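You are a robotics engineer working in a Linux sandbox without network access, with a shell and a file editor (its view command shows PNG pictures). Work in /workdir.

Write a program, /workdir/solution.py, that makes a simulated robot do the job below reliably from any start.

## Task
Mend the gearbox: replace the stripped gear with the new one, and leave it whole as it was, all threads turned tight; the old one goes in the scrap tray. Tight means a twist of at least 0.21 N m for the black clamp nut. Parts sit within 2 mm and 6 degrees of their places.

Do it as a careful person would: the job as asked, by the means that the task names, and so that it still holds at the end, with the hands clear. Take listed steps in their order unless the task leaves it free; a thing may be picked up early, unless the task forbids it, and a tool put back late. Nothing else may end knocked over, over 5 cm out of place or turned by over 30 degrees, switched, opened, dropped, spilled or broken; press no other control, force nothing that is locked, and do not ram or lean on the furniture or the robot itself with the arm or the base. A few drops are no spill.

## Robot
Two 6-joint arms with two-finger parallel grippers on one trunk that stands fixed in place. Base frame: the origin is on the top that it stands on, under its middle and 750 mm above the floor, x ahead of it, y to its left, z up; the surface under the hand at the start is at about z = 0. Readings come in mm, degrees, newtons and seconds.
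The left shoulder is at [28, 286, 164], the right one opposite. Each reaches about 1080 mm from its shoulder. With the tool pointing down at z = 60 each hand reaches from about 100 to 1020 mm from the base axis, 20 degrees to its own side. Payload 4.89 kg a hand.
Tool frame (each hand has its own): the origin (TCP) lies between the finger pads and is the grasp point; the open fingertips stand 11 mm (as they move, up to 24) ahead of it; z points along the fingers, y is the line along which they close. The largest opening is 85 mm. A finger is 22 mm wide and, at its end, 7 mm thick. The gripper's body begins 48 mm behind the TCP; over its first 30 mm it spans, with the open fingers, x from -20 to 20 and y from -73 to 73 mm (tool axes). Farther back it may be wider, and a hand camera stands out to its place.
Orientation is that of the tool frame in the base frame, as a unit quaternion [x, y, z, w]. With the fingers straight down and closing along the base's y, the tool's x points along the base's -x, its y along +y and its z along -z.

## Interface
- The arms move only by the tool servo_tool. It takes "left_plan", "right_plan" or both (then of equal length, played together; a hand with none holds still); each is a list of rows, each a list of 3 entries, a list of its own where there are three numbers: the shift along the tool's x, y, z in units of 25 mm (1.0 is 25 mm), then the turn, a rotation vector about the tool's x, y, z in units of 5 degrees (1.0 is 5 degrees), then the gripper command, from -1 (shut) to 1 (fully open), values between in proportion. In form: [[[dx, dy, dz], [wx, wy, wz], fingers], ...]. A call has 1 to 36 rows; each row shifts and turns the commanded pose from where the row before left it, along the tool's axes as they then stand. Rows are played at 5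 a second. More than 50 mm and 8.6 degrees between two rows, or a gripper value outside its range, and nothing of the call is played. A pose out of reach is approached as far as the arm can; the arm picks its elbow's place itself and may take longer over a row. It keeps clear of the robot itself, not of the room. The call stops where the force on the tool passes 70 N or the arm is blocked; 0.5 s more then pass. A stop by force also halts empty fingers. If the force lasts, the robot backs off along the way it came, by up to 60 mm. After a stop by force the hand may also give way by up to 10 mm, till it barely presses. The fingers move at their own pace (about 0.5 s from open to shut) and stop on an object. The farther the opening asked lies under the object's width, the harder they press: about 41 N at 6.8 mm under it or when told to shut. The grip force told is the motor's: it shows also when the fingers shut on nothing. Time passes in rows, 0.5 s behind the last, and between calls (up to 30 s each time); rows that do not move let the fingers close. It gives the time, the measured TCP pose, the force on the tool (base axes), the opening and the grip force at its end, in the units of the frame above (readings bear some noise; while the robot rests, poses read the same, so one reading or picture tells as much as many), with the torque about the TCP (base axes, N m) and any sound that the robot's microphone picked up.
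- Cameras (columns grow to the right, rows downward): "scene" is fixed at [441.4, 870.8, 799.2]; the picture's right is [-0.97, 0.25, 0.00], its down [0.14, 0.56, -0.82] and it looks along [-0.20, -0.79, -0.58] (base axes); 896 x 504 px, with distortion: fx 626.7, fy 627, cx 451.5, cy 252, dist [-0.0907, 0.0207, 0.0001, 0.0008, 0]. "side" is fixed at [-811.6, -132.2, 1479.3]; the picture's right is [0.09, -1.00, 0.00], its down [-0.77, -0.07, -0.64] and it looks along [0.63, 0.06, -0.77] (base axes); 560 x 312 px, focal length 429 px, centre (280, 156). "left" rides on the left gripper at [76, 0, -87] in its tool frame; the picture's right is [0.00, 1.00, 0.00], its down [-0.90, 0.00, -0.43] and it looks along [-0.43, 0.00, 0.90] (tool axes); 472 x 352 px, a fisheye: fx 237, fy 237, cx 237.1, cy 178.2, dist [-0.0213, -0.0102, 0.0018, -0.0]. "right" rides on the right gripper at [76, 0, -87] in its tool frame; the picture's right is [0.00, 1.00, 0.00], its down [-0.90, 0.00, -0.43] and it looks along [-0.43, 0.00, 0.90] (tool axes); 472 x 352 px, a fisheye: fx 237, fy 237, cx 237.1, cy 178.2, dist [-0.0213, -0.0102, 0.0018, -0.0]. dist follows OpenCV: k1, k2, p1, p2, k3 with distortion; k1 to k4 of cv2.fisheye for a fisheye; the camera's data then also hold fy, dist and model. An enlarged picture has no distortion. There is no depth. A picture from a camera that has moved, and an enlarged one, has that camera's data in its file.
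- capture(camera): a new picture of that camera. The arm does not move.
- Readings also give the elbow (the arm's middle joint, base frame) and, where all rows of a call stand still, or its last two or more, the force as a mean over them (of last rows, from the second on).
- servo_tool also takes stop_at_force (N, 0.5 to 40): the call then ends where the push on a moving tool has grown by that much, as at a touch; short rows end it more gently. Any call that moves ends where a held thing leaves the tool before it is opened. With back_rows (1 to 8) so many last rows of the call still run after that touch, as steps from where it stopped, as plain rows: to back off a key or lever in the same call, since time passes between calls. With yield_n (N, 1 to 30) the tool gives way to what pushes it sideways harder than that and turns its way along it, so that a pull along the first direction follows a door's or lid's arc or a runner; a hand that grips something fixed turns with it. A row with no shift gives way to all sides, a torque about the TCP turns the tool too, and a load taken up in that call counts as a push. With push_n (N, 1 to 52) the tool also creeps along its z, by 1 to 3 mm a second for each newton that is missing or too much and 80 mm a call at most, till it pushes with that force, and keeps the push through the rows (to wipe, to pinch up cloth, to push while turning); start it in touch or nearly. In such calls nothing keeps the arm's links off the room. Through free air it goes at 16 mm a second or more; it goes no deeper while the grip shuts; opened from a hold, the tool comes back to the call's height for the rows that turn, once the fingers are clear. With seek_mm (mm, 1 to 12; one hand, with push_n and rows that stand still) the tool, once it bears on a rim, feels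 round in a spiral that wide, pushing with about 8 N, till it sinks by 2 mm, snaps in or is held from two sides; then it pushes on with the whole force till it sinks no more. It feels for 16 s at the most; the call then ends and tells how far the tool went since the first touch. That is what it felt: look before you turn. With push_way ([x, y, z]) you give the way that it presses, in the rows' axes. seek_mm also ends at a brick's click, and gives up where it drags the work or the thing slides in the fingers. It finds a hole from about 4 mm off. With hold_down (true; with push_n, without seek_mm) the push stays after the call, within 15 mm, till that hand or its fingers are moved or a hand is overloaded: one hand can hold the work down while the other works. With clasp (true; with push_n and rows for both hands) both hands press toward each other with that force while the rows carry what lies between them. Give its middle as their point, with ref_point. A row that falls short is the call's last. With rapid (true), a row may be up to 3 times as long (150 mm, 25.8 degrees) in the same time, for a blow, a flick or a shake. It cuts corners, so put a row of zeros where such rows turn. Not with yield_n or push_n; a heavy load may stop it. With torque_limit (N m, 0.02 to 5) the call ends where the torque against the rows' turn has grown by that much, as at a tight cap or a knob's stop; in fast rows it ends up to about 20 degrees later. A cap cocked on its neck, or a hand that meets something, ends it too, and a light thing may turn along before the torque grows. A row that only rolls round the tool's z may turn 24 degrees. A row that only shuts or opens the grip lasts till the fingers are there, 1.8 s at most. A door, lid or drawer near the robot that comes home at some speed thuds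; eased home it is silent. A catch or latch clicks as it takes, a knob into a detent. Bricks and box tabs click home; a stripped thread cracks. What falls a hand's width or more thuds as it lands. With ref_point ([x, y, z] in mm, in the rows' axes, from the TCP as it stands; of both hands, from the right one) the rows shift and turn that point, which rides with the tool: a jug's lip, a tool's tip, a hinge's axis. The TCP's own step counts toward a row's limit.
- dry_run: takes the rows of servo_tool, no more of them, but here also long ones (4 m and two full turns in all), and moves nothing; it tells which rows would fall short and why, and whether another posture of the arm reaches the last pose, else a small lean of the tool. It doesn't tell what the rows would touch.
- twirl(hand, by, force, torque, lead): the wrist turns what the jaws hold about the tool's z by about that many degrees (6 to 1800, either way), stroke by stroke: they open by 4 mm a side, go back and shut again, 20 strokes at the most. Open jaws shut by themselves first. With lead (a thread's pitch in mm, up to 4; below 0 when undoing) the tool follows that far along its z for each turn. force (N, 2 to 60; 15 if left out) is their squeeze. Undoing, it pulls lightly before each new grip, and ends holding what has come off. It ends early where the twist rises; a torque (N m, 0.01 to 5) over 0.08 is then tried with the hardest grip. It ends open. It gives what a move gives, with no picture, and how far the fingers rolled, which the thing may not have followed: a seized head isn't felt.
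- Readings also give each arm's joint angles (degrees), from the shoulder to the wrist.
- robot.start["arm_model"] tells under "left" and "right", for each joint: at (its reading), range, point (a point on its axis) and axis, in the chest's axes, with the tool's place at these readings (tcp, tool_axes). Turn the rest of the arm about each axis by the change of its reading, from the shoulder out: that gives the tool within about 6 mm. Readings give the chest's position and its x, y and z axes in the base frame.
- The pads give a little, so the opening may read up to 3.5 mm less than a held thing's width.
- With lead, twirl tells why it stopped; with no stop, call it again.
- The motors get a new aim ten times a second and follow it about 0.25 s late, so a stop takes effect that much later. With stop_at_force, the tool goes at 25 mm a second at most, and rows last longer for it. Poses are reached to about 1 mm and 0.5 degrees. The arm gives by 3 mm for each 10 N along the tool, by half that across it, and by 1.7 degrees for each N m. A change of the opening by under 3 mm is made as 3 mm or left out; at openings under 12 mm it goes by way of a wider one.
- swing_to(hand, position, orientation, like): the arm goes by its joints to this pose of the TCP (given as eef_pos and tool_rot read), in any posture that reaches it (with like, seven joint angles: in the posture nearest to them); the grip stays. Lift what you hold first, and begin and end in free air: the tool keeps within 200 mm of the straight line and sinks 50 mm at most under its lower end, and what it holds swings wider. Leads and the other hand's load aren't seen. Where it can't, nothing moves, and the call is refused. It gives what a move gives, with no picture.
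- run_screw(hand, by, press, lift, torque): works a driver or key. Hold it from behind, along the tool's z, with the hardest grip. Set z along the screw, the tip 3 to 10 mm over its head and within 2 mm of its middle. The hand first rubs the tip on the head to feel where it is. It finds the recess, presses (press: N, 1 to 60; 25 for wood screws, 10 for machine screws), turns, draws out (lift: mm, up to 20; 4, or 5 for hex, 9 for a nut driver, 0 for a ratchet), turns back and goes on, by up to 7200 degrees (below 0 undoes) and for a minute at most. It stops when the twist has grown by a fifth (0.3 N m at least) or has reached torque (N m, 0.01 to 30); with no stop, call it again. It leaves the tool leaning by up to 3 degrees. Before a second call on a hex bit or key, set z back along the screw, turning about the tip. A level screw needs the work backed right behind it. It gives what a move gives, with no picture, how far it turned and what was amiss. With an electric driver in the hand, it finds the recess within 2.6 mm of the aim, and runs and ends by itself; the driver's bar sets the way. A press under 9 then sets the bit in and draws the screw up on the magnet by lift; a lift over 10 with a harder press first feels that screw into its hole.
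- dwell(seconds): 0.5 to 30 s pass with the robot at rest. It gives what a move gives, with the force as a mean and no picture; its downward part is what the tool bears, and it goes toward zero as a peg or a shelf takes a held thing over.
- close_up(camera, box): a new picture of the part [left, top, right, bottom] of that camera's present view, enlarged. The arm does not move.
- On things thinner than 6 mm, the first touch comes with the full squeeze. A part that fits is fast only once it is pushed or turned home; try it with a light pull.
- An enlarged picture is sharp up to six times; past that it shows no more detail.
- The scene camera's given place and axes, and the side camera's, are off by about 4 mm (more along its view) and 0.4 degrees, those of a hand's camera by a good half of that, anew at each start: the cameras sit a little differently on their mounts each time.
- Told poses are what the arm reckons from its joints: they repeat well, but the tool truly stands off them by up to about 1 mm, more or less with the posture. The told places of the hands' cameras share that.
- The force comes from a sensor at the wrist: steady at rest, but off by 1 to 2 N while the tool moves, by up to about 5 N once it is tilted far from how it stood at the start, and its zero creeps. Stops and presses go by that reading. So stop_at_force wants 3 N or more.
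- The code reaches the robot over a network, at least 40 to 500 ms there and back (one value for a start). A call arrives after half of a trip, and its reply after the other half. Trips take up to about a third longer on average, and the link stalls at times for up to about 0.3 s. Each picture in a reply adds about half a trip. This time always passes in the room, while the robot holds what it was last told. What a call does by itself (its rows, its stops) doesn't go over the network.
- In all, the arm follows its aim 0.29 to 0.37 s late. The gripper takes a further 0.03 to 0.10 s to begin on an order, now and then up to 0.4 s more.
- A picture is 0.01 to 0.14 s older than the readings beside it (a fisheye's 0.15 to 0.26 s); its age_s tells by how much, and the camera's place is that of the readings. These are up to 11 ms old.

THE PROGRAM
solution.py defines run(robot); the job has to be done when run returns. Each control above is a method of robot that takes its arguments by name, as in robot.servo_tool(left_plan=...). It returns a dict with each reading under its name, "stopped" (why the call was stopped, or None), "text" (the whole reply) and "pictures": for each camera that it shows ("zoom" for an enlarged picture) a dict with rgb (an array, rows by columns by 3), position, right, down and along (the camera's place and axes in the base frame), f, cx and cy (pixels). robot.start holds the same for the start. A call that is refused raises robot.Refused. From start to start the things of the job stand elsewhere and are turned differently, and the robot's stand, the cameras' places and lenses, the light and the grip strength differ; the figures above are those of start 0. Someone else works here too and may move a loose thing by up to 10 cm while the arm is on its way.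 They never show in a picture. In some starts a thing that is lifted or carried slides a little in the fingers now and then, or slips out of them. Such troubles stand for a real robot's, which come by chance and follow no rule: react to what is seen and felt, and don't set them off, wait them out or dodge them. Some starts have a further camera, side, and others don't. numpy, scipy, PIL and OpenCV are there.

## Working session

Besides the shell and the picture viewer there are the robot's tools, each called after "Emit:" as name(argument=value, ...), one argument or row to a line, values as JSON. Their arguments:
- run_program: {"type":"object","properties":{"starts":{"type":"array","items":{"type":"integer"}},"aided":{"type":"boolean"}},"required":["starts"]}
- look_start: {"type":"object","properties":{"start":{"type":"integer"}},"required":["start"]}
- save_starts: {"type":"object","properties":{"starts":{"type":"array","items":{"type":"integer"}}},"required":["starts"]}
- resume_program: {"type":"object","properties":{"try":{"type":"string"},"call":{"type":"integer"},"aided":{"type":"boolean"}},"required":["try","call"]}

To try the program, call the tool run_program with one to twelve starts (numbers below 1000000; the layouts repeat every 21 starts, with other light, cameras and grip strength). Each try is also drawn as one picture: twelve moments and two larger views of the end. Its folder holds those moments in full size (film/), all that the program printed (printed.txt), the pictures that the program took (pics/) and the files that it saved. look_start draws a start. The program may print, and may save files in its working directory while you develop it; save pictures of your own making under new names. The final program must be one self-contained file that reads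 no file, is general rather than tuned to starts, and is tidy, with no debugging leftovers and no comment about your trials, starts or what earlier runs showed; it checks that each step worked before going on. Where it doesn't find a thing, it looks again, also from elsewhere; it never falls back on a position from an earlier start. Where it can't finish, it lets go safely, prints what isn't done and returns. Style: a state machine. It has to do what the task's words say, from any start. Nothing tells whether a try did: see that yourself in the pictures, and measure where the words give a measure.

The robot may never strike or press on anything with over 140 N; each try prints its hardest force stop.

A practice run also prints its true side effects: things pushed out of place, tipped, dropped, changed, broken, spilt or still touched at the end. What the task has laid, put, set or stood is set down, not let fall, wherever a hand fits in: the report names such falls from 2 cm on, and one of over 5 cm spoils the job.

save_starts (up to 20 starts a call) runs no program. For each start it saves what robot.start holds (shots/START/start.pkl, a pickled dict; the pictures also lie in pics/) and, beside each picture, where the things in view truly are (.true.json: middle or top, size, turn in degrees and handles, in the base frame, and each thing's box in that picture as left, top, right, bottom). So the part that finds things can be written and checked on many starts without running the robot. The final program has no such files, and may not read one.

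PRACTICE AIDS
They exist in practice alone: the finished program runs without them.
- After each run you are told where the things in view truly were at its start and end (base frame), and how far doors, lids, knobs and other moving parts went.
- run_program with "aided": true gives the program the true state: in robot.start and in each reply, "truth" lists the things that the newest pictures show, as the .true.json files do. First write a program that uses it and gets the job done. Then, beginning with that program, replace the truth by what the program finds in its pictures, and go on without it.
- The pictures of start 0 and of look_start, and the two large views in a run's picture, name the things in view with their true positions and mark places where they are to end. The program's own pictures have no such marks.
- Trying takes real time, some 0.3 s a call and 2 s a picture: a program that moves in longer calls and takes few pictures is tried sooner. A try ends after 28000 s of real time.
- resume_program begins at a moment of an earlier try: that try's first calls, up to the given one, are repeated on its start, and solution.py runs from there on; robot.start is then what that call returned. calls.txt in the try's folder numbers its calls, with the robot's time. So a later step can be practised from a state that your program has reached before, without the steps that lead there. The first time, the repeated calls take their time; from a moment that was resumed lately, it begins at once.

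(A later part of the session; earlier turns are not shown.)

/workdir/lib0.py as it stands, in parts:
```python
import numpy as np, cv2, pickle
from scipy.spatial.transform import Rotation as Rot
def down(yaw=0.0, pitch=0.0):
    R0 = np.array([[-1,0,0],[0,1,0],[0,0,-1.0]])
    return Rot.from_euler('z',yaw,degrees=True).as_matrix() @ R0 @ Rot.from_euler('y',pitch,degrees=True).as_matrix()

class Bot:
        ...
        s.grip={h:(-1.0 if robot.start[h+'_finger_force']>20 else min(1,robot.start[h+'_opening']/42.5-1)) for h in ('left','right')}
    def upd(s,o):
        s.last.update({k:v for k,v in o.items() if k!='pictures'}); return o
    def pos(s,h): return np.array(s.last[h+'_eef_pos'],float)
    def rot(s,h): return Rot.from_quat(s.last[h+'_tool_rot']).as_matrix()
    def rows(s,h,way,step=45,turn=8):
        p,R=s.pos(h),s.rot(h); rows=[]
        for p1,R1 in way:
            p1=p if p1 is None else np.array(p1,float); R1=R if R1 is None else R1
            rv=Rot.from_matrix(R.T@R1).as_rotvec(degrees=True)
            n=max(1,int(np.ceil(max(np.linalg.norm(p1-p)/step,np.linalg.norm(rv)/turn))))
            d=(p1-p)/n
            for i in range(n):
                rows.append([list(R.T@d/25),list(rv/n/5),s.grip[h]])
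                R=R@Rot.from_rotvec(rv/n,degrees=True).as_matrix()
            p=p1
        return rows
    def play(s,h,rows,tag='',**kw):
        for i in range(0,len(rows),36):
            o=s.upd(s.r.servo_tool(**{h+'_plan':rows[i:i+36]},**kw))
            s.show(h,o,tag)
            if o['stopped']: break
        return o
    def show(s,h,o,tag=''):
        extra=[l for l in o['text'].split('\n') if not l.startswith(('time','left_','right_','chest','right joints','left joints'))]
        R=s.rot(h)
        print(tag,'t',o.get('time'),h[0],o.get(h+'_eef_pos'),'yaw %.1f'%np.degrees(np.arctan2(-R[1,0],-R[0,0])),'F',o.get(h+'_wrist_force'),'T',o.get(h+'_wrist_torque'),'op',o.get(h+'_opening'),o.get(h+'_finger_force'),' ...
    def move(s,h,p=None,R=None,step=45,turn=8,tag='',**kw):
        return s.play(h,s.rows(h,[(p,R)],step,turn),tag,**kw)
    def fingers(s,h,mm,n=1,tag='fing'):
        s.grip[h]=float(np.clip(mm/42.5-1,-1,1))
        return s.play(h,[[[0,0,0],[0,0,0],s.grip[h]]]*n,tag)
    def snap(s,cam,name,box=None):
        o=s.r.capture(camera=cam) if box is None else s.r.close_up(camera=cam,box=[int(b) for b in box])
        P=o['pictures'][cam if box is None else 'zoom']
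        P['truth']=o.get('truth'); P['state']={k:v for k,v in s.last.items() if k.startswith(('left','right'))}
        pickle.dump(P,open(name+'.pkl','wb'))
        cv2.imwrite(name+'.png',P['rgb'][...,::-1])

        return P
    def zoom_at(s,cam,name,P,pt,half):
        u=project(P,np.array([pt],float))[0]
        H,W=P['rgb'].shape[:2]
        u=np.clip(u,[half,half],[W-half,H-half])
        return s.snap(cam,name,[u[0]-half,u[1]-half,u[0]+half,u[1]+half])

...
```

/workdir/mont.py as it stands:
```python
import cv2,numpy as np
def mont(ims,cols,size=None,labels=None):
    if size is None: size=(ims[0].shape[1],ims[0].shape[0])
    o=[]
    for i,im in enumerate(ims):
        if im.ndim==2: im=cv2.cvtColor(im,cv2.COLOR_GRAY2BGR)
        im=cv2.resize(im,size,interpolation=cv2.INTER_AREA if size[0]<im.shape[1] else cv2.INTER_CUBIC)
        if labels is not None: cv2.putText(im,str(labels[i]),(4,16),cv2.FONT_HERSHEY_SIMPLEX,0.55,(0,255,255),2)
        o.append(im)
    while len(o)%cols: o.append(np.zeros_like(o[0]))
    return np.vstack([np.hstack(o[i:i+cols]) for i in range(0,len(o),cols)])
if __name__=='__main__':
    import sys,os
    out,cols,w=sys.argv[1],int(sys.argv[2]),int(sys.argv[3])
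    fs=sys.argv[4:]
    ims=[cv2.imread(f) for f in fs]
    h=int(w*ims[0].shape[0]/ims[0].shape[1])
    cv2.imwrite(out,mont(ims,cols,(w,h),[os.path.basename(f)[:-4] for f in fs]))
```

View /workdir/v/a.jpg

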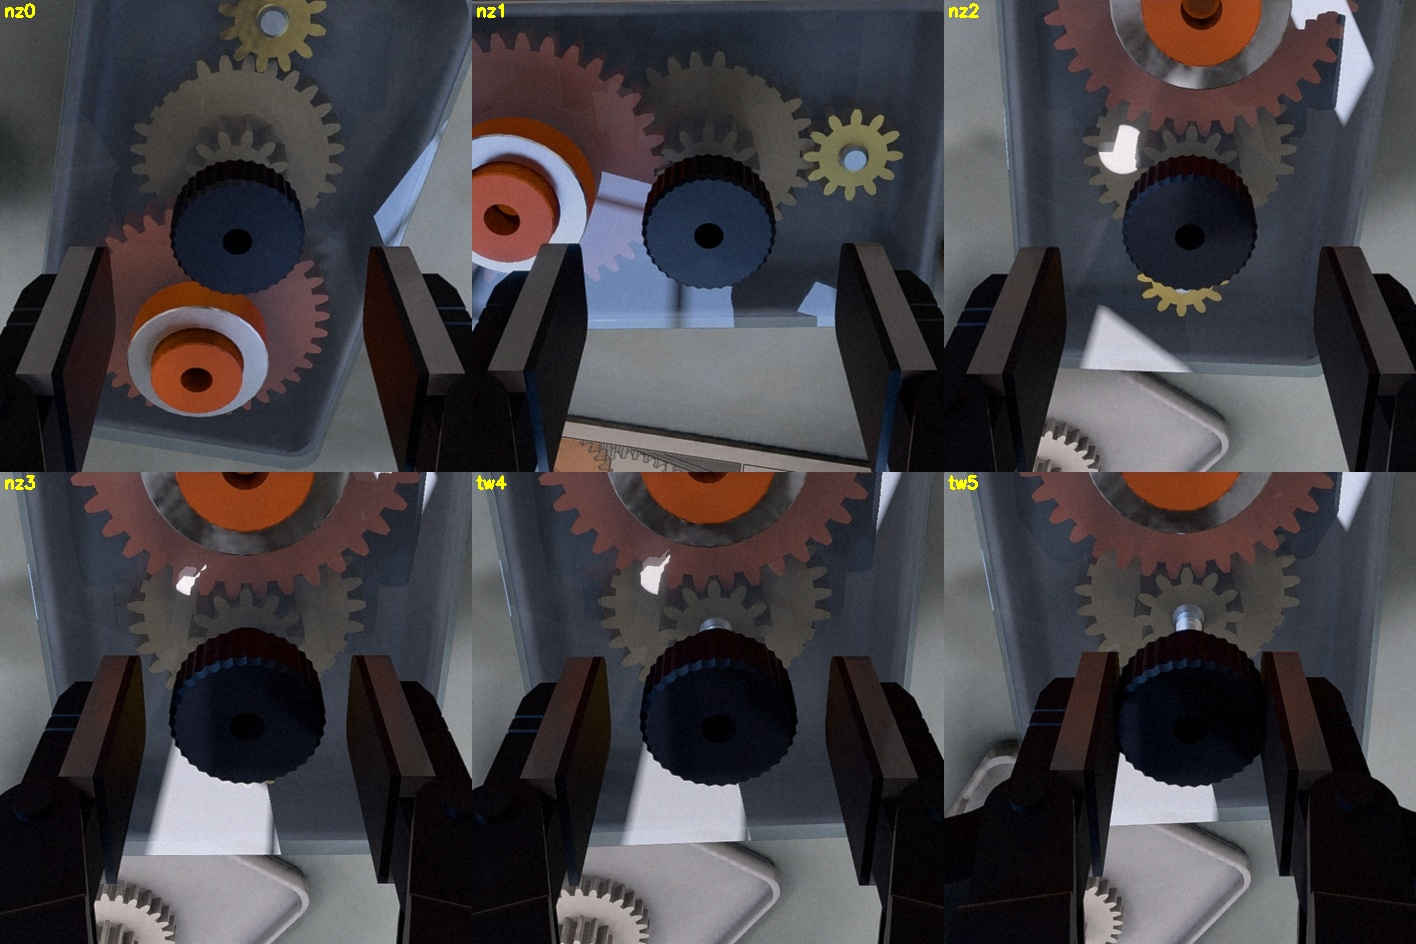

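```bash
cd /workdir; grep -m1 "^touch" runs/004_start2/printed.txt; cat >> lib0.py <<'E'

def tr(P,*names):
    print('   truth',[(t['name'][:12],t['centre'],t['yaw'],t['tilt']) for t in P['truth'] if any(n in t['name'] for n in names)])
E
cat > e3.py <<'E'
def run(robot):
    b=Bot(robot); h='right'; b.grip[h]=-1
    p=b.pos(h)
    b.move(h,[p[0],p[1],160])
    b.move(h,[300,-150,160],down(18))
    b.move(h,[300,-150,60],down(18))
    for d in (0,0,0,.2,.2,.2,.2,-.2,-.2,-.2,.5,.5,-.5,-.5,1,-1):
        b.play(h,[[[0,d/25,0],[0,0,0],-1]],'d %.1f'%d)
    for i in range(4): b.move(h,[300,-150,50],down(18),tag='fix')
    b.move(h,[300,-150,30],down(18),step=1.5,stop_at_force=4,tag='set')
    b.fingers(h,50)
    b.move(h,[300,-150,70])
    P=b.snap(h,'nut_t'); b.zoom_at(h,'nut_tz',P,[300,-150,20],75); tr(P,'nut')
    b.move(h,[300,-150,160])
    O=np.array([216.8,-10.7])
    b.move(h,[*O,140],down(108))
    P=b.snap(h,'c0'); b.zoom_at(h,'c0z',P,[*O,92],90)
    b.move(h,[*O,140],down(18))
    P=b.snap(h,'c1'); b.zoom_at(h,'c1z',P,[*O,92],90);b.zoom_at(h,'c1s',P,[202,35,80],50)
    b.move(h,[*O,140],down(-72))
    P=b.snap(h,'c2'); b.zoom_at(h,'c2z',P,[*O,92],90)
    b.move(h,[*O,105],down(-72),stop_at_force=5)
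    b.fingers(h,0)
    b.move(h,[*O,140],down(-72),step=5)
    P=b.snap(h,'c3'); b.zoom_at(h,'c3z',P,[*O,127],90); tr(P,'cover','orange','case')
E
cat lib0.py e3.py > solution.py
```

```text
touch 85 t 12.2 r [280.1, -119.2, 10.9] yaw -0.0 F [0.0, 0.0, 1.3] T [-0.05, -0.03, 0.0] op 85.1 0.6 stop stopped in row 22 (right hand): the force on the tool changed by as much as was asked; the commanded pose now lies on the row's line, as far along as the tool got ["stopped in row 22 (right hand): the force on the tool changed by as much as was asked; the commanded pose now lies on the row's line, as far along as the tool got"]
```

Emit:
resume_program(
  try="004_start2",
  call=49,
  aided=true,
)

```text
start 2: the program ran to its end; ended at 333 s after 44 calls; force stops 0; side effects: gears cover is still touched; picture: runs/005_start2/film.png
truly, at the start (base frame, mm): gearbox case middle [208.0, 21.0, 45.0], turned -73.0 degrees; brass pinion middle [192.0, 75.0, 59.0], turned -73.0 degrees; new gear middle [207.0, 235.0, 14.0], turned -108.0 degrees; orange output gear middle [218.0, -9.0, 82.0], turned -73.0 degrees; clear gearbox cover middle [208.0, 21.0, 84.0], turned -73.0 degrees; black clamp nut middle [203.0, 36.0, 93.0], turned -73.0 degrees; stripped gear middle [203.0, 36.0, 64.0], turned -73.0 degrees; gears scrap top [203.0, -343.0, 4.0], turned -94.0 degrees; gearbox leaflet middle [470.0, 9.0, 133.0], turned -85.0 degrees
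truly, at the end (base frame, mm): gearbox case middle [207.0, 20.0, 45.0], turned -72.0 degrees; brass pinion middle [190.0, 73.0, 59.0], turned -72.0 degrees; new gear middle [207.0, 235.0, 14.0], turned -108.0 degrees; orange output gear middle [217.0, -11.0, 82.0], turned -72.0 degrees; clear gearbox cover middle [207.0, 19.0, 118.0], turned -72.0 degrees; black clamp nut middle [301.0, -150.0, 13.0], turned -159.0 degrees; stripped gear middle [202.0, 35.0, 64.0], turned -72.0 degrees; gears scrap top [203.0, -343.0, 4.0], turned -94.0 degrees; gearbox leaflet middle [470.0, 9.0, 133.0], turned -85.0 degrees; spares tray middle [211.0, 233.0, 21.0], turned -108.0 degrees; scrap tray middle [203.0, -343.0, 26.0], turned -94.0 degrees
.3] T [0.02, -0.01, 0.02] op 30.1 33.0 stop None []
d -0.5 t 297.5 r [299.4, -149.6, 59.8] yaw 17.8 F [-0.5, -0.1, -0.2] T [0.0, -0.08, 0.01] op 30.1 32.3 stop None []
d 1.0 t 298.6 r [299.4, -148.5, 59.8] yaw 17.8 F [-0.5, 0.3, 0.2] T [-0.06, -0.1, 0.01] op 30.1 33.2 stop None []
d -1.0 t 300.0 r [299.5, -149.6, 59.7] yaw 17.8 F [-0.9, 0.6, -0.2] T [-0.1, -0.14, 0.01] op 30.1 32.3 stop None []
fix t 301.1 r [299.8, -149.4, 50.6] yaw 18.3 F [-0.5, 0.3, 0.1] T [-0.07, -0.09, 0.02] op 30.1 32.2 stop None []
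fix t 302.3 r [300.3, -150.5, 50.1] yaw 17.8 F [-0.1, 0.5, 0.0] T [-0.08, -0.01, 0.01] op 30.1 32.5 stop None []
fix t 303.5 r [300.1, -150.4, 49.9] yaw 17.8 F [-0.1, 0.5, 0.0] T [-0.1, -0.02, 0.02] op 30.1 32.7 stop None []
fix t 304.6 r [300.0, -149.1, 49.7] yaw 18.3 F [-0.1, 0.4, -0.5] T [-0.07, -0.03, 0.01] op 30.1 32.4 stop None []
set t 307.9 r [300.5, -150.1, 36.8] yaw 17.8 F [-0.4, 0.6, 0.4] T [-0.09, -0.09, 0.01] op 30.1 33.0 stop stopped in row 12 (right hand): the force on the tool changed by as much as was asked; the commanded pose now lies on the row's line, as far along as the tool got ["stopped in row 12 (right hand): the force on the tool changed by as much as was asked; the commanded pose now lies on the row's line, as far along as the tool got"]
fing t 309.2 r [300.4, -150.1, 36.7] yaw 17.8 F [-0.6, 0.4, 0.0] T [-0.06, -0.08, 0.01] op 50.4 0.2 stop None []
 t 310.3 r [299.5, -150.1, 70.5] yaw 17.8 F [0.1, -0.6, -0.9] T [0.07, -0.01, 0.0] op 50.4 0.0 stop None []
   truth [('black clamp ', [301.0, -150.0, 13.0], -159.0, 0)]
 t 312.6 r [300.8, -150.3, 159.0] yaw 17.8 F [0.3, 0.2, -0.7] T [-0.04, 0.03, 0.0] op 50.4 0.0 stop None []
 t 315.9 r [216.0, -10.1, 140.2] yaw 108.1 F [-0.1, -0.1, -0.6] T [0.0, -0.02, 0.01] op 50.4 0.0 stop None []
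 t 320.1 r [216.7, -10.8, 140.2] yaw 17.9 F [-0.1, 0.2, -0.8] T [-0.03, -0.02, 0.0] op 50.4 0.1 stop None []
 t 324.8 r [216.8, -10.9, 139.8] yaw -72.0 F [-1.0, 0.2, -0.5] T [-0.06, -0.17, 0.01] op 50.4 0.0 stop None []
 t 328.0 r [217.0, -10.9, 105.4] yaw -72.0 F [-0.2, 1.1, 0.4] T [-0.16, -0.04, 0.01] op 50.4 0.1 stop None []
fing t 330.0 r [217.0, -11.0, 105.6] yaw -72.0 F [-0.6, 0.4, 1.5] T [-0.15, 0.01, 0.03] op 38.1 32.3 stop None []
 t 332.3 r [216.8, -11.5, 139.6] yaw -72.0 F [-1.2, 0.0, -1.9] T [-0.05, -0.2, 0.01] op 38.1 32.8 stop None []
   truth [('gearbox case', [207.0, 20.0, 45.0], -72.0, 0), ('orange outpu', [217.0, -11.0, 82.0], -72.0, 0), ('clear gearbo', [207.0, 19.0, 118.0], -72.0, 0)]
```

```bash
cd /workdir/runs/; ls; cd $(ls -d 0* | tail -1); cut -c1-130 printed.txt; python3 ../../mont.py ../../v/a.jpg 4 472 nut_tz.png c0z.png c1z.png c1s.png c2z.png c3.png c3z.png
```

```text
003_start2
004_start2
005_start2
 t 276.7 r [202.3, 34.1, 160.0] yaw 105.5 F [-0.8, 0.0, -0.6] T [-0.01, -0.12, 0.01] op 30.1 32.1 stop None []
 t 279.8 r [300.9, -149.9, 159.9] yaw 18.2 F [-0.6, 0.1, -0.4] T [-0.01, -0.1, 0.0] op 30.1 32.3 stop None []
 t 281.3 r [299.4, -149.5, 60.1] yaw 17.8 F [-0.8, -0.2, -0.9] T [0.01, -0.13, 0.02] op 30.1 32.5 stop None []
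d 0.0 t 282.5 r [299.5, -149.5, 60.1] yaw 17.8 F [-0.7, -0.1, -0.7] T [0.01, -0.1, 0.02] op 30.1 32.1 stop None []
d 0.0 t 283.6 r [299.5, -149.5, 60.1] yaw 17.8 F [-0.5, 0.0, -0.7] T [-0.01, -0.09, 0.02] op 30.1 32.4 stop None []
d 0.0 t 284.8 r [299.5, -149.5, 60.1] yaw 17.8 F [-0.7, -0.1, -0.8] T [0.0, -0.11, 0.01] op 30.1 32.2 stop None []
d 0.2 t 285.9 r [299.5, -149.5, 60.1] yaw 17.8 F [-0.8, 0.1, -0.7] T [-0.02, -0.12, 0.02] op 30.1 32.6 stop None []
d 0.2 t 287.1 r [299.5, -149.5, 60.1] yaw 17.8 F [-0.7, 0.1, -0.8] T [-0.03, -0.11, 0.01] op 30.1 32.7 stop None []
d 0.2 t 288.3 r [299.2, -148.6, 60.0] yaw 17.8 F [-0.3, 0.1, -0.3] T [-0.03, -0.06, 0.01] op 30.1 32.8 stop None []
d 0.2 t 289.4 r [299.2, -148.7, 60.0] yaw 17.8 F [-0.5, 0.2, -0.2] T [-0.05, -0.08, 0.0] op 30.1 32.5 stop None []
d -0.2 t 290.6 r [299.2, -148.7, 60.0] yaw 17.8 F [-0.6, 0.3, -0.2] T [-0.05, -0.08, 0.01] op 30.1 33.3 stop None []
d -0.2 t 291.7 r [299.2, -148.7, 60.0] yaw 17.8 F [-0.5, 0.3, -0.1] T [-0.05, -0.08, 0.0] op 30.1 32.8 stop None []
d -0.2 t 292.9 r [299.5, -149.5, 60.0] yaw 17.8 F [-0.4, 0.0, -0.1] T [0.0, -0.06, 0.01] op 30.1 32.9 stop None []
d 0.5 t 294.0 r [299.5, -148.5, 59.8] yaw 17.8 F [-0.1, -0.4, 0.0] T [0.05, -0.01, 0.01] op 30.1 32.5 stop None []
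d 0.5 t 295.2 r [299.5, -148.6, 59.8] yaw 17.8 F [0.0, -0.3, -0.2] T [0.02, -0.01, 0.01] op 30.1 32.8 stop None []
d -0.5 t 296.3 r [299.5, -148.6, 59.8] yaw 17.8 F [0.0, -0.3, -0.3] T [0.02, -0.01, 0.02] op 30.1 33.0 stop None []
d -0.5 t 297.5 r [299.4, -149.6, 59.8] yaw 17.8 F [-0.5, -0.1, -0.2] T [0.0, -0.08, 0.01] op 30.1 32.3 stop None []
d 1.0 t 298.6 r [299.4, -148.5, 59.8] yaw 17.8 F [-0.5, 0.3, 0.2] T [-0.06, -0.1, 0.01] op 30.1 33.2 stop None []
d -1.0 t 300.0 r [299.5, -149.6, 59.7] yaw 17.8 F [-0.9, 0.6, -0.2] T [-0.1, -0.14, 0.01] op 30.1 32.3 stop None []
fix t 301.1 r [299.8, -149.4, 50.6] yaw 18.3 F [-0.5, 0.3, 0.1] T [-0.07, -0.09, 0.02] op 30.1 32.2 stop None []
fix t 302.3 r [300.3, -150.5, 50.1] yaw 17.8 F [-0.1, 0.5, 0.0] T [-0.08, -0.01, 0.01] op 30.1 32.5 stop None []
fix t 303.5 r [300.1, -150.4, 49.9] yaw 17.8 F [-0.1, 0.5, 0.0] T [-0.1, -0.02, 0.02] op 30.1 32.7 stop None []
fix t 304.6 r [300.0, -149.1, 49.7] yaw 18.3 F [-0.1, 0.4, -0.5] T [-0.07, -0.03, 0.01] op 30.1 32.4 stop None []
set t 307.9 r [300.5, -150.1, 36.8] yaw 17.8 F [-0.4, 0.6, 0.4] T [-0.09, -0.09, 0.01] op 30.1 33.0 stop stopped in row 12 (right 
fing t 309.2 r [300.4, -150.1, 36.7] yaw 17.8 F [-0.6, 0.4, 0.0] T [-0.06, -0.08, 0.01] op 50.4 0.2 stop None []
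 t 310.3 r [299.5, -150.1, 70.5] yaw 17.8 F [0.1, -0.6, -0.9] T [0.07, -0.01, 0.0] op 50.4 0.0 stop None []
   truth [('black clamp ', [301.0, -150.0, 13.0], -159.0, 0)]
 t 312.6 r [300.8, -150.3, 159.0] yaw 17.8 F [0.3, 0.2, -0.7] T [-0.04, 0.03, 0.0] op 50.4 0.0 stop None []
 t 315.9 r [216.0, -10.1, 140.2] yaw 108.1 F [-0.1, -0.1, -0.6] T [0.0, -0.02, 0.01] op 50.4 0.0 stop None []
 t 320.1 r [216.7, -10.8, 140.2] yaw 17.9 F [-0.1, 0.2, -0.8] T [-0.03, -0.02, 0.0] op 50.4 0.1 stop None []
 t 324.8 r [216.8, -10.9, 139.8] yaw -72.0 F [-1.0, 0.2, -0.5] T [-0.06, -0.17, 0.01] op 50.4 0.0 stop None []
 t 328.0 r [217.0, -10.9, 105.4] yaw -72.0 F [-0.2, 1.1, 0.4] T [-0.16, -0.04, 0.01] op 50.4 0.1 stop None []
fing t 330.0 r [217.0, -11.0, 105.6] yaw -72.0 F [-0.6, 0.4, 1.5] T [-0.15, 0.01, 0.03] op 38.1 32.3 stop None []
 t 332.3 r [216.8, -11.5, 139.6] yaw -72.0 F [-1.2, 0.0, -1.9] T [-0.05, -0.2, 0.01] op 38.1 32.8 stop None []
   truth [('gearbox case', [207.0, 20.0, 45.0], -72.0, 0), ('orange outpu', [217.0, -11.0, 82.0], -72.0, 0), ('clear gearbo', [207
```

View /workdir/v/a.jpg

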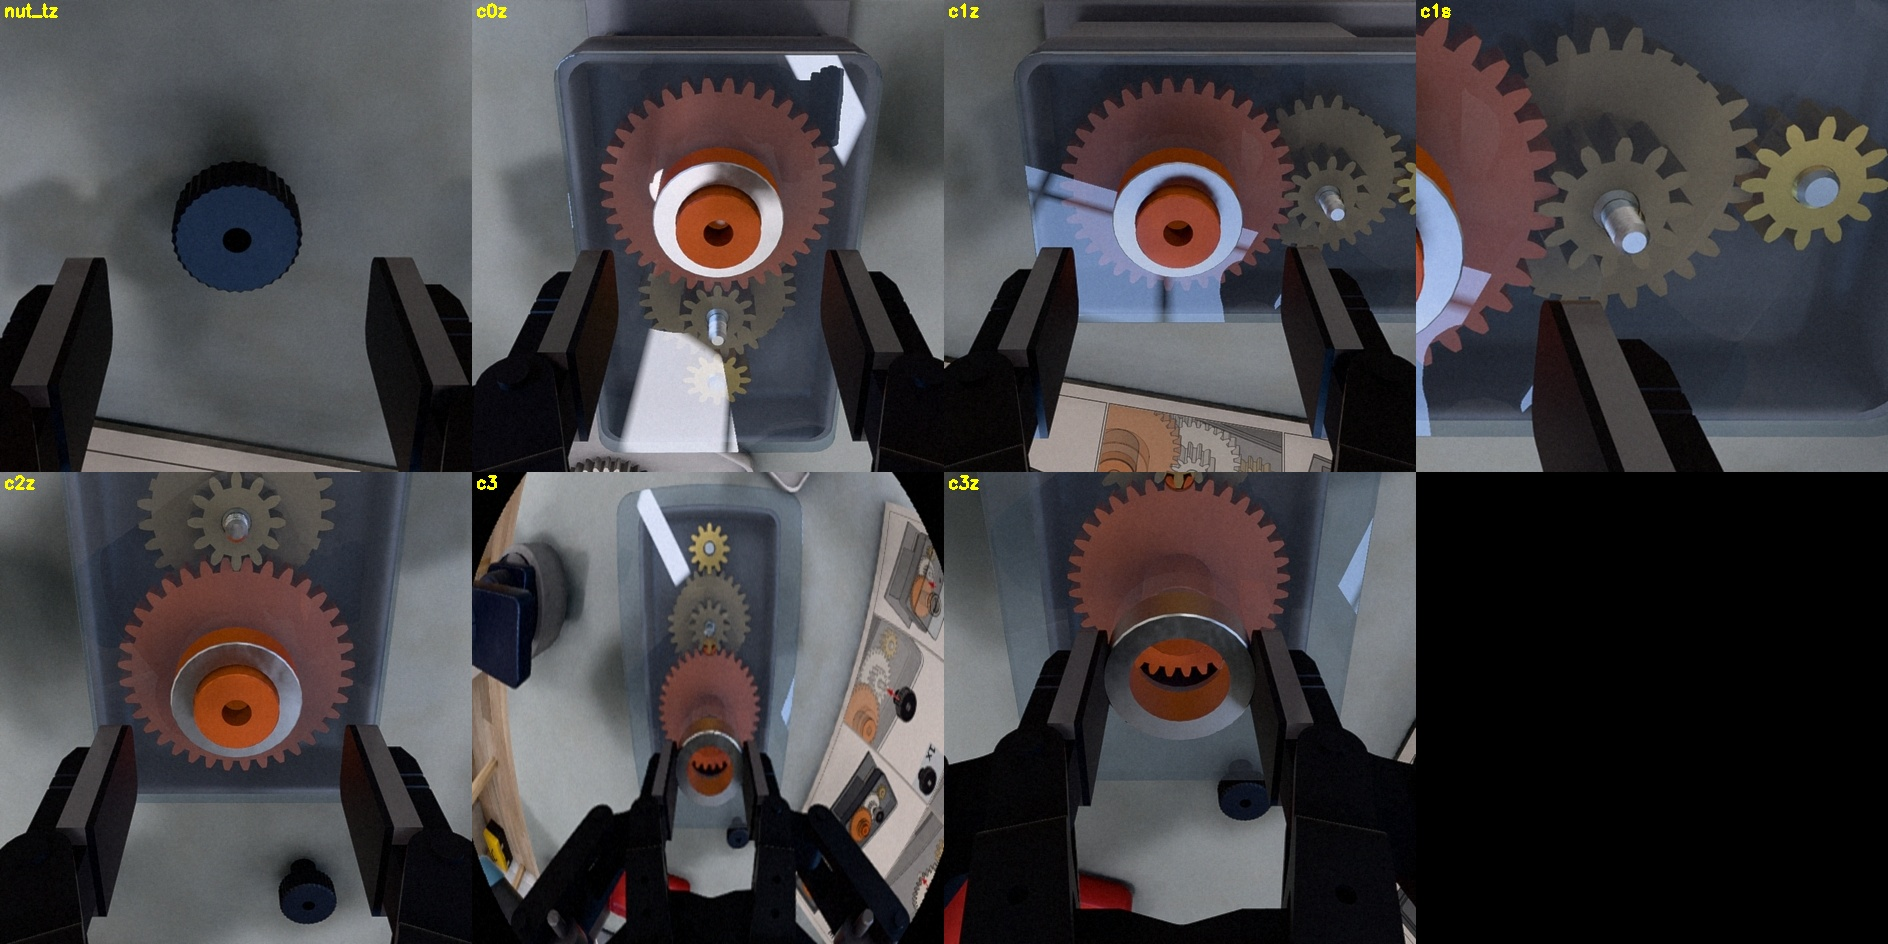

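```bash
cd /workdir; python3 - <<'E'
s=open('lib0.py').read()
s=s.replace("import numpy as np, cv2, pickle","import numpy as np, cv2, pickle, time\nT0=time.time()")
s=s.replace("    def upd(s,o):","        s.cmd={h:(s.pos(h),s.rot(h)) for h in ('left','right')}\n    def upd(s,o):")
s=s.replace("p,R=s.pos(h),s.rot(h); rows=[]","p,R=s.cmd[h]; rows=[]")
s=s.replace("""            s.show(h,o,tag)
            if o['stopped']: break""","""            p,R=s.cmd[h]; p0=p
            for d,w,g in rows[i:i+36]:
                p=p+R@np.array(d)*25; R=R@Rot.from_rotvec(np.array(w)*5,degrees=True).as_matrix()
            if o['stopped'] or 'push_n' in kw:
                if set(kw)<={'stop_at_force'} and np.linalg.norm(p-p0)>0.01:
                    u=(p-p0)/np.linalg.norm(p-p0); p=p0+u*(u@(s.pos(h)-p0))
                else: p,R=s.pos(h),s.rot(h)
            s.cmd[h]=(p,R)
            s.show(h,o,tag)
            if o['stopped']: break""")
a=s.index("        print(tag,'t'"); b=s.index("    def move(")
s=s[:a]+"""        p,Rc=s.cmd[h]
        f=lambda v,n=1:'('+' '.join('%.*f'%(n,x) for x in v)+')'
        if tag is not None: print(tag,'t%.0f/%.0f'%(o.get('time'),time.time()-T0),h[0],f(s.pos(h)),'y%.1f'%np.degrees(np.arctan2(-R[1,0],-R[0,0])),'e',f(s.pos(h)-p),f(Rot.from_matrix(R@Rc.T).as_rotvec(degrees=True)),'F',f(o.get(h+'_wrist_force')),'Tz',o.get(h+'_wrist_torque')[2],'op',o.get(h+'_opening'),o.get(h+'_finger_force'),*[e[:200].replace('the force on the tool changed by as much as was asked; the commanded pose now lies on the row\\'s line, as far along as the tool got','touch') for e in extra])
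"""+s[b:]
open('lib0.py','w').write(s)
E
cat > e4.py <<'E'
def roll(b,h,deg,tag='roll',rate=23.5,**kw):
    n=int(np.ceil(abs(deg)/rate))
    return b.play(h,[[[0,0,0],[0,0,deg/n/5],b.grip[h]]]*n,tag,**kw)
def run(robot):
    b=Bot(robot); h='right'
    N=np.array([203.3,36.2])
    b.grip[h]=40/42.5-1
    b.move(h,[330,-150,380],down(0))
    b.move(h,[*N,200],down(-100),turn=8.5)
    print(b.last['right_joint angles'])
    z=118
    b.move(h,[*N,z],down(-100))
    for i in range(9):
        b.fingers(h,0)
        roll(b,h,-320)
        z+=320/360
        o=b.move(h,[*N,z+3],step=1,stop_at_force=3,tag='pull')
        if not o['stopped']: break
        b.fingers(h,38,tag=None)
        b.move(h,[*N,z],tag=None)
        roll(b,h,320,tag=None)
    print(b.last['right_joint angles'])
    b.move(h,[*N,150])
    roll(b,h,202)
    b.move(h,[330,-130,150],down(18))
    b.move(h,[330,-130,45],down(18))
    b.move(h,[330,-130,30],down(18),step=2,stop_at_force=4,tag='set')
    b.fingers(h,50)
    b.move(h,[330,-130,150])
    O=np.array([217.3,-9.6])
    b.move(h,[*O,140],down(-72))
    P=b.snap(h,'c2'); tr(P,'case','orange','strip','pinion')
    b.move(h,[*O,105],down(-72),step=20)
    b.fingers(h,0)
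    b.move(h,[*O,140],down(-72),step=10)
    b.move(h,[170,-170,140],down(-120))
    b.move(h,[270,-190,140],down(0))
    b.move(h,[270,-190,38],down(0))
    b.move(h,[270,-190,20],down(0),step=2,stop_at_force=4,tag='set')
    b.fingers(h,50)
    b.move(h,[270,-190,70])
    P=b.snap(h,'cov_t'); b.zoom_at(h,'cov_tz',P,[270,-190,16],90); tr(P,'cover')
    b.move(h,[270,-190,150])
    P=b.snap(h,'cov_t2')
    b.move(h,[*O,140],down(18))
    P=b.snap(h,'o1'); b.zoom_at(h,'o1z',P,[*O,92],90)
    b.fingers(h,36)
    b.move(h,[*O,107],step=20)
    b.fingers(h,0)
    b.move(h,[*O,145],step=5)
    P=b.snap(h,'o2'); b.zoom_at(h,'o2z',P,[*O,125],110); tr(P,'orange')
    b.move(h,[180,-150,145])
    b.move(h,[300,110,145])
    b.move(h,[310,110,55])
    b.move(h,[310,110,30],step=2,stop_at_force=4,tag='set')
    b.fingers(h,50)
    b.move(h,[310,110,85])
    P=b.snap(h,'o3'); b.zoom_at(h,'o3z',P,[310,110,20],90); tr(P,'orange')
    b.move(h,[310,110,140])
    b.move(h,[*N,130])
    P=b.snap(h,'s1'); b.zoom_at(h,'s1z',P,[*N,75],100); tr(P,'case','strip')
    b.move(h,[*N,130],down(-72))
    P=b.snap(h,'s2'); b.zoom_at(h,'s2z',P,[*N,75],100)
    b.fingers(h,40)
    b.move(h,[*N,89.5],step=10,stop_at_force=5)
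    b.fingers(h,0)
    b.move(h,[*N,135],step=5)
    P=b.snap(h,'s3'); b.zoom_at(h,'s3z',P,[*N,118],100); tr(P,'case','strip')
E
cat lib0.py e4.py > solution.py
```

```text
(no output)
```

Emit:
run_program(
  starts=[2],
  aided=true,
)

```text
start 2: the program ran to its end; ended at 168 s after 94 calls; force stops 0; side effects: gears worn is still touched; picture: runs/006_start2/film.png
truly, at the start (base frame, mm): gearbox case middle [208.0, 21.0, 45.0], turned -73.0 degrees; brass pinion middle [192.0, 75.0, 59.0], turned -73.0 degrees; new gear middle [207.0, 235.0, 14.0], turned -108.0 degrees; orange output gear middle [218.0, -9.0, 82.0], turned -73.0 degrees; clear gearbox cover middle [208.0, 21.0, 84.0], turned -73.0 degrees; black clamp nut middle [203.0, 36.0, 93.0], turned -73.0 degrees; stripped gear middle [203.0, 36.0, 64.0], turned -73.0 degrees; gears scrap top [203.0, -343.0, 4.0], turned -94.0 degrees; gearbox leaflet middle [470.0, 9.0, 133.0], turned -85.0 degrees
truly, at the end (base frame, mm): gearbox case middle [208.0, 21.0, 45.0], turned -73.0 degrees; brass pinion middle [191.0, 74.0, 59.0], turned -73.0 degrees; new gear middle [207.0, 235.0, 14.0], turned -108.0 degrees; orange output gear middle [310.0, 111.0, 17.0], turned -73.0 degrees; clear gearbox cover middle [239.0, -189.0, 8.0], turned -1.0 degrees; black clamp nut middle [331.0, -129.0, 13.0], turned 165.0 degrees; stripped gear middle [203.0, 36.0, 109.0], turned -72.0 degrees; gears scrap top [203.0, -343.0, 4.0], turned -94.0 degrees; spares tray middle [211.0, 233.0, 21.0], turned -108.0 degrees; gearbox leaflet middle [470.0, 9.0, 133.0], turned -85.0 degrees; scrap tray middle [203.0, -343.0, 26.0], turned -94.0 degrees
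1 op 49.9 0.0
   truth [('clear gearbo', [239.0, -189.0, 8.0], -1.0, 0)]
 t128/257 r (269.7 -189.9 150.4) y-0.0 e (-0.3 0.1 0.4) (0.0 0.0 -0.0) F (0.7 -0.1 0.1) Tz 0.02 op 49.9 0.0
 t130/261 r (217.4 -9.2 139.3) y18.2 e (0.1 0.4 -0.7) (-0.2 0.1 0.2) F (0.4 0.3 -0.1) Tz 0.0 op 49.9 0.1
fing t133/268 r (217.4 -9.4 139.3) y18.2 e (0.1 0.2 -0.7) (0.0 0.0 0.2) F (0.4 0.5 -0.1) Tz 0.0 op 36.0 0.1
 t134/270 r (217.2 -9.5 106.8) y18.2 e (-0.1 0.1 -0.2) (-0.0 0.1 0.2) F (0.1 0.3 0.3) Tz 0.01 op 36.0 0.1
fing t136/272 r (217.2 -9.8 107.0) y18.2 e (-0.1 -0.2 -0.0) (0.0 0.0 0.2) F (0.3 -1.1 1.0) Tz 0.0 op 24.0 33.3
 t138/278 r (217.2 -9.3 144.4) y18.2 e (-0.1 0.3 -0.6) (-0.0 0.1 0.2) F (-0.4 0.6 -1.5) Tz -0.01 op 24.0 33.3
   truth [('orange outpu', [217.0, -9.0, 119.0], -73.0, 0)]
 t141/286 r (180.4 -150.1 145.1) y18.2 e (0.4 -0.1 0.1) (0.0 0.0 0.2) F (0.1 0.8 -1.1) Tz 0.01 op 24.0 33.3
 t143/290 r (299.3 110.0 144.0) y18.2 e (-0.7 0.0 -1.0) (-0.0 0.1 0.2) F (0.0 0.4 -0.6) Tz 0.0 op 24.0 32.7
 t145/292 r (310.2 110.7 54.5) y18.2 e (0.2 0.7 -0.5) (0.0 0.0 0.2) F (-0.1 0.4 -0.2) Tz 0.0 op 24.0 32.8
set t147/297 r (310.2 110.7 42.3) y18.2 e (0.2 0.7 0.0) (0.1 0.0 0.2) F (0.2 0.8 0.5) Tz 0.02 op 24.0 32.8 stopped in row 9 (right hand): touch
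fing t148/300 r (310.2 110.7 42.3) y18.2 e (0.2 0.7 0.0) (0.1 0.0 0.2) F (0.0 0.7 -0.1) Tz 0.01 op 50.4 0.0
 t150/302 r (310.0 110.3 84.4) y18.2 e (0.0 0.3 -0.6) (0.1 0.0 0.2) F (-0.3 0.5 -0.7) Tz -0.01 op 50.4 0.0
   truth [('orange outpu', [310.0, 111.0, 17.0], -73.0, 0)]
 t152/307 r (309.5 109.9 140.0) y18.2 e (-0.5 -0.1 0.0) (0.1 0.0 0.2) F (-0.8 0.1 0.0) Tz -0.01 op 50.4 0.0
 t153/309 r (203.5 36.3 130.7) y18.2 e (0.2 0.1 0.7) (0.2 -0.1 0.2) F (0.1 1.0 -0.4) Tz -0.01 op 50.4 0.0
   truth [('gearbox case', [208.0, 21.0, 45.0], -73.0, 0), ('stripped gea', [203.0, 36.0, 64.0], -72.0, 0)]
 t158/316 r (203.6 36.7 130.3) y-71.9 e (0.3 0.5 0.3) (-0.2 -0.0 0.1) F (0.0 0.1 -0.1) Tz 0.01 op 50.4 0.0
fing t160/323 r (203.6 36.7 130.4) y-71.8 e (0.3 0.5 0.4) (-0.2 -0.0 0.2) F (0.0 0.4 0.0) Tz 0.02 op 40.8 0.1
 t162/326 r (203.3 36.5 90.3) y-71.8 e (-0.0 0.3 0.8) (-0.2 -0.0 0.2) F (-0.2 0.0 0.2) Tz 0.02 op 40.3 0.1
fing t164/328 r (203.1 36.3 90.3) y-71.8 e (-0.2 0.1 0.8) (-0.2 -0.0 0.2) F (-0.6 -0.4 0.5) Tz 0.01 op 27.2 32.4
 t167/334 r (203.0 36.4 134.9) y-71.8 e (-0.3 0.2 -0.1) (-0.2 -0.0 0.2) F (0.0 0.2 -0.6) Tz 0.02 op 27.2 33.0
   truth [('gearbox case', [208.0, 21.0, 45.0], -73.0, 0), ('stripped gea', [203.0, 36.0, 109.0], -72.0, 0)]
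```

```bash
cd /workdir/runs/; cd $(ls -d 0* | tail -1); pwd; cut -c1-170 printed.txt; python3 ../../mont.py ../../v/a.jpg 4 472 cov_tz.png cov_t2.png o1z.png o2z.png o3z.png s1z.png s2z.png s3z.png
```

```text
/workdir/runs/006_start2
 t2/3 r (329.4 -149.8 380.2) y-0.1 e (-0.6 0.2 0.2) (-0.1 -0.1 -0.1) F (0.0 0.2 -0.1) Tz 0.01 op 40.0 0.0
 t6/6 r (202.8 36.4 200.0) y-100.2 e (-0.5 0.2 -0.0) (-0.1 0.1 -0.2) F (-0.3 0.4 -0.1) Tz 0.0 op 40.0 0.0
[56.3, -0.6, 0.0, 112.5, 111.9, 90.0, 156.5]
 t7/9 r (203.2 35.8 118.3) y-100.1 e (-0.1 -0.4 0.3) (0.0 0.2 -0.1) F (-0.1 0.4 0.4) Tz 0.02 op 40.0 0.1
fing t8/11 r (203.2 35.7 118.6) y-100.1 e (-0.1 -0.5 0.6) (0.0 0.2 -0.1) F (0.0 0.6 1.1) Tz 0.01 op 30.1 33.1
roll t12/25 r (203.3 35.5 119.6) y-139.8 e (-0.0 -0.7 1.6) (0.1 -0.1 0.2) F (-0.4 -0.7 2.9) Tz -0.01 op 30.1 33.1
pull t14/31 r (203.3 35.5 119.6) y-139.9 e (-0.0 -0.7 0.0) (0.1 -0.1 0.1) F (-0.2 -0.2 -0.1) Tz 0.04 op 30.1 32.7 stopped in row 4 (right hand): touch
fing t21/44 r (203.3 36.4 118.9) y-100.0 e (0.0 0.2 0.0) (-0.2 0.0 0.0) F (0.8 0.0 0.3) Tz 0.0 op 29.6 33.0
roll t25/60 r (203.9 36.0 119.7) y-139.9 e (0.6 -0.2 0.8) (0.3 0.2 0.1) F (2.5 -1.5 2.0) Tz -0.04 op 29.6 32.7
pull t26/65 r (203.9 36.0 119.7) y-139.6 e (0.6 -0.2 0.0) (0.4 0.3 0.4) F (-0.1 -0.6 -0.3) Tz 0.01 op 29.6 32.5 stopped in row 3 (right hand): touch
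fing t34/78 r (203.4 35.8 120.1) y-100.1 e (0.1 -0.4 0.3) (-0.1 0.2 -0.1) F (1.6 0.1 0.5) Tz -0.01 op 29.6 33.0
roll t38/90 r (203.5 36.0 121.2) y-139.8 e (0.2 -0.2 1.4) (0.0 -0.1 0.2) F (-0.6 -0.6 2.3) Tz -0.01 op 29.6 32.7
pull t40/95 r (203.5 36.0 121.2) y-140.0 e (0.2 -0.2 0.0) (-0.1 -0.1 -0.0) F (-0.2 -0.5 -0.7) Tz 0.03 op 29.6 32.7 stopped in row 4 (right hand): touch
fing t47/107 r (203.5 36.0 121.0) y-100.0 e (0.2 -0.2 0.3) (0.0 0.0 0.0) F (-0.4 -0.2 0.7) Tz 0.02 op 30.1 32.3
roll t51/117 r (203.4 35.8 121.7) y-139.8 e (0.1 -0.4 1.0) (0.0 -0.1 0.2) F (0.0 -0.9 2.0) Tz -0.03 op 30.1 32.8
pull t52/121 r (203.4 35.8 121.7) y-139.9 e (0.1 -0.4 0.0) (0.0 -0.1 0.1) F (0.4 -0.3 -0.8) Tz 0.04 op 30.1 32.7 stopped in row 4 (right hand): touch
fing t60/132 r (203.4 36.1 121.4) y-99.8 e (0.1 -0.1 -0.2) (-0.1 0.2 0.2) F (0.0 -0.4 0.6) Tz 0.02 op 30.1 33.1
roll t64/141 r (203.6 36.0 122.7) y-139.8 e (0.3 -0.2 1.1) (0.0 0.0 0.2) F (-0.4 -0.6 2.8) Tz -0.03 op 30.1 32.7
pull t66/145 r (203.6 36.0 122.7) y-139.9 e (0.3 -0.2 0.0) (0.0 0.0 0.1) F (-0.2 -0.2 0.0) Tz 0.02 op 30.1 33.1 stopped in row 4 (right hand): touch
fing t73/155 r (203.3 36.0 122.4) y-99.8 e (0.0 -0.2 -0.0) (-0.1 0.2 0.2) F (-1.9 -0.1 0.5) Tz -0.02 op 29.6 32.9
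roll t77/165 r (203.4 35.8 122.9) y-139.8 e (0.1 -0.4 0.5) (0.1 0.1 0.2) F (-0.2 -0.6 2.4) Tz -0.03 op 29.6 32.5
pull t78/169 r (203.4 35.8 122.9) y-140.0 e (0.1 -0.4 0.0) (-0.0 0.1 -0.0) F (0.1 0.2 -0.3) Tz 0.02 op 29.6 32.8 stopped in row 4 (right hand): touch
fing t86/181 r (203.2 36.0 123.4) y-99.9 e (-0.1 -0.2 0.1) (-0.2 0.0 0.1) F (-1.1 0.2 0.1) Tz 0.0 op 29.6 32.5
roll t90/190 r (203.3 36.1 124.1) y-139.7 e (0.0 -0.1 0.8) (-0.2 0.2 0.3) F (-0.2 -0.4 2.2) Tz 0.0 op 29.6 32.8
pull t92/195 r (203.3 36.2 127.2) y-139.9 e (0.0 0.0 -0.0) (-0.0 0.1 0.1) F (0.5 0.6 -0.6) Tz 0.0 op 29.6 32.9
[56.3, 4.6, 0.0, 119.3, 123.7, 89.9, -163.9]
 t93/197 r (203.2 36.1 150.1) y-139.9 e (-0.1 -0.1 0.1) (-0.0 0.1 0.1) F (-0.2 0.1 -0.9) Tz 0.02 op 29.6 32.9
roll t96/201 r (203.1 36.0 150.1) y18.2 e (-0.2 -0.2 0.1) (0.1 0.0 0.2) F (0.3 0.0 -0.9) Tz -0.01 op 29.6 32.4
 t98/205 r (329.4 -130.0 149.8) y18.3 e (-0.6 -0.0 -0.2) (0.2 0.0 0.3) F (-0.8 0.0 -0.7) Tz -0.01 op 29.6 33.0
 t99/209 r (329.7 -129.5 45.1) y18.3 e (-0.3 0.5 0.1) (0.1 0.0 0.3) F (-0.6 0.1 -0.4) Tz 0.01 op 29.6 32.7
set t101/211 r (329.8 -129.4 37.9) y18.3 e (-0.2 0.6 0.0) (0.1 0.0 0.3) F (-0.3 -0.1 0.4) Tz 0.0 op 29.6 32.6 stopped in row 6 (right hand): touch
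fing t102/214 r (329.8 -129.4 37.9) y18.3 e (-0.2 0.6 0.0) (0.1 0.0 0.3) F (-0.1 -0.2 0.0) Tz 0.0 op 50.4 0.0
 t104/216 r (330.2 -129.5 150.2) y18.2 e (0.2 0.5 0.2) (0.2 -0.1 0.2) F (-1.2 0.0 -1.0) Tz 0.0 op 50.4 0.0
 t107/220 r (216.8 -9.5 140.5) y-71.9 e (-0.5 0.1 0.5) (0.1 0.1 0.1) F (0.4 0.0 0.0) Tz 0.0 op 50.4 0.1
   truth [('gearbox case', [208.0, 21.0, 45.0], -73.0, 0), ('brass pinion', [191.0, 74.0, 59.0], -73.0, 0), ('orange outpu', [218.0, -10.0, 82.0], -73.0, 0), ('stripped g
 t109/224 r (217.5 -9.4 106.1) y-71.9 e (0.2 0.2 1.1) (-0.0 0.2 0.1) F (0.3 0.3 0.4) Tz 0.01 op 50.4 0.1
fing t111/228 r (217.5 -9.4 106.3) y-71.9 e (0.2 0.2 1.3) (0.0 0.0 0.1) F (0.5 0.6 1.8) Tz 0.0 op 38.1 32.7
 t113/231 r (217.1 -9.8 140.9) y-71.9 e (-0.2 -0.2 0.9) (-0.2 -0.0 0.1) F (0.0 0.0 -1.4) Tz -0.01 op 38.1 32.6
 t115/234 r (170.0 -169.8 140.2) y-119.9 e (-0.0 0.2 0.2) (-0.3 -0.0 0.1) F (-0.1 0.8 -1.5) Tz 0.01 op 38.1 32.8
 t119/240 r (270.1 -189.4 140.4) y-0.0 e (0.1 0.6 0.4) (-0.1 0.2 -0.0) F (-1.0 0.5 -1.5) Tz 0.0 op 38.1 33.4
 t121/242 r (270.1 -189.6 39.2) y-0.0 e (0.1 0.4 1.2) (-0.1 0.2 0.0) F (0.0 0.5 -1.1) Tz 0.02 op 38.1 32.5
set t123/246 r (270.2 -189.9 29.9) y-0.0 e (0.2 0.1 0.0) (-0.1 0.1 0.0) F (-0.1 0.9 0.1) Tz 0.01 op 38.1 33.0 stopped in row 7 (right hand): touch
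fing t124/249 r (270.1 -189.8 29.8) y-0.0 e (0.1 0.2 -0.1) (-0.1 0.2 0.0) F (-0.3 0.6 0.3) Tz 0.01 op 49.9 0.1
 t126/250 r (270.3 -190.0 69.6) y-0.0 e (0.3 0.0 -0.4) (-0.0 0.1 0.0) F (-0.1 0.7 -0.6) Tz -0.01 op 49.9 0.0
   truth [('clear gearbo', [239.0, -189.0, 8.0], -1.0, 0)]
 t128/257 r (269.7 -189.9 150.4) y-0.0 e (-0.3 0.1 0.4) (0.0 0.0 -0.0) F (0.7 -0.1 0.1) Tz 0.02 op 49.9 0.0
 t130/261 r (217.4 -9.2 139.3) y18.2 e (0.1 0.4 -0.7) (-0.2 0.1 0.2) F (0.4 0.3 -0.1) Tz 0.0 op 49.9 0.1
fing t133/268 r (217.4 -9.4 139.3) y18.2 e (0.1 0.2 -0.7) (0.0 0.0 0.2) F (0.4 0.5 -0.1) Tz 0.0 op 36.0 0.1
 t134/270 r (217.2 -9.5 106.8) y18.2 e (-0.1 0.1 -0.2) (-0.0 0.1 0.2) F (0.1 0.3 0.3) Tz 0.01 op 36.0 0.1
fing t136/272 r (217.2 -9.8 107.0) y18.2 e (-0.1 -0.2 -0.0) (0.0 0.0 0.2) F (0.3 -1.1 1.0) Tz 0.0 op 24.0 33.3
 t138/278 r (217.2 -9.3 144.4) y18.2 e (-0.1 0.3 -0.6) (-0.0 0.1 0.2) F (-0.4 0.6 -1.5) Tz -0.01 op 24.0 33.3
   truth [('orange outpu', [217.0, -9.0, 119.0], -73.0, 0)]
 t141/286 r (180.4 -150.1 145.1) y18.2 e (0.4 -0.1 0.1) (0.0 0.0 0.2) F (0.1 0.8 -1.1) Tz 0.01 op 24.0 33.3
 t143/290 r (299.3 110.0 144.0) y18.2 e (-0.7 0.0 -1.0) (-0.0 0.1 0.2) F (0.0 0.4 -0.6) Tz 0.0 op 24.0 32.7
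 t145/292 r (310.2 110.7 54.5) y18.2 e (0.2 0.7 -0.5) (0.0 0.0 0.2) F (-0.1 0.4 -0.2) Tz 0.0 op 24.0 32.8
set t147/297 r (310.2 110.7 42.3) y18.2 e (0.2 0.7 0.0) (0.1 0.0 0.2) F (0.2 0.8 0.5) Tz 0.02 op 24.0 32.8 stopped in row 9 (right hand): touch
fing t148/300 r (310.2 110.7 42.3) y18.2 e (0.2 0.7 0.0) (0.1 0.0 0.2) F (0.0 0.7 -0.1) Tz 0.01 op 50.4 0.0
 t150/302 r (310.0 110.3 84.4) y18.2 e (0.0 0.3 -0.6) (0.1 0.0 0.2) F (-0.3 0.5 -0.7) Tz -0.01 op 50.4 0.0
   truth [('orange outpu', [310.0, 111.0, 17.0], -73.0, 0)]
 t152/307 r (309.5 109.9 140.0) y18.2 e (-0.5 -0.1 0.0) (0.1 0.0 0.2) F (-0.8 0.1 0.0) Tz -0.01 op 50.4 0.0
 t153/309 r (203.5 36.3 130.7) y18.2 e (0.2 0.1 0.7) (0.2 -0.1 0.2) F (0.1 1.0 -0.4) Tz -0.01 op 50.4 0.0
   truth [('gearbox case', [208.0, 21.0, 45.0], -73.0, 0), ('stripped gea', [203.0, 36.0, 64.0], -72.0, 0)]
 t158/316 r (203.6 36.7 130.3) y-71.9 e (0.3 0.5 0.3) (-0.2 -0.0 0.1) F (0.0 0.1 -0.1) Tz 0.01 op 50.4 0.0
fing t160/323 r (203.6 36.7 130.4) y-71.8 e (0.3 0.5 0.4) (-0.2 -0.0 0.2) F (0.0 0.4 0.0) Tz 0.02 op 40.8 0.1
 t162/326 r (203.3 36.5 90.3) y-71.8 e (-0.0 0.3 0.8) (-0.2 -0.0 0.2) F (-0.2 0.0 0.2) Tz 0.02 op 40.3 0.1
fing t164/328 r (203.1 36.3 90.3) y-71.8 e (-0.2 0.1 0.8) (-0.2 -0.0 0.2) F (-0.6 -0.4 0.5) Tz 0.01 op 27.2 32.4
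 t167/334 r (203.0 36.4 134.9) y-71.8 e (-0.3 0.2 -0.1) (-0.2 -0.0 0.2) F (0.0 0.2 -0.6) Tz 0.02 op 27.2 33.0
   truth [('gearbox case', [208.0, 21.0, 45.0], -73.0, 0), ('stripped gea', [203.0, 36.0, 109.0], -72.0, 0)]
```

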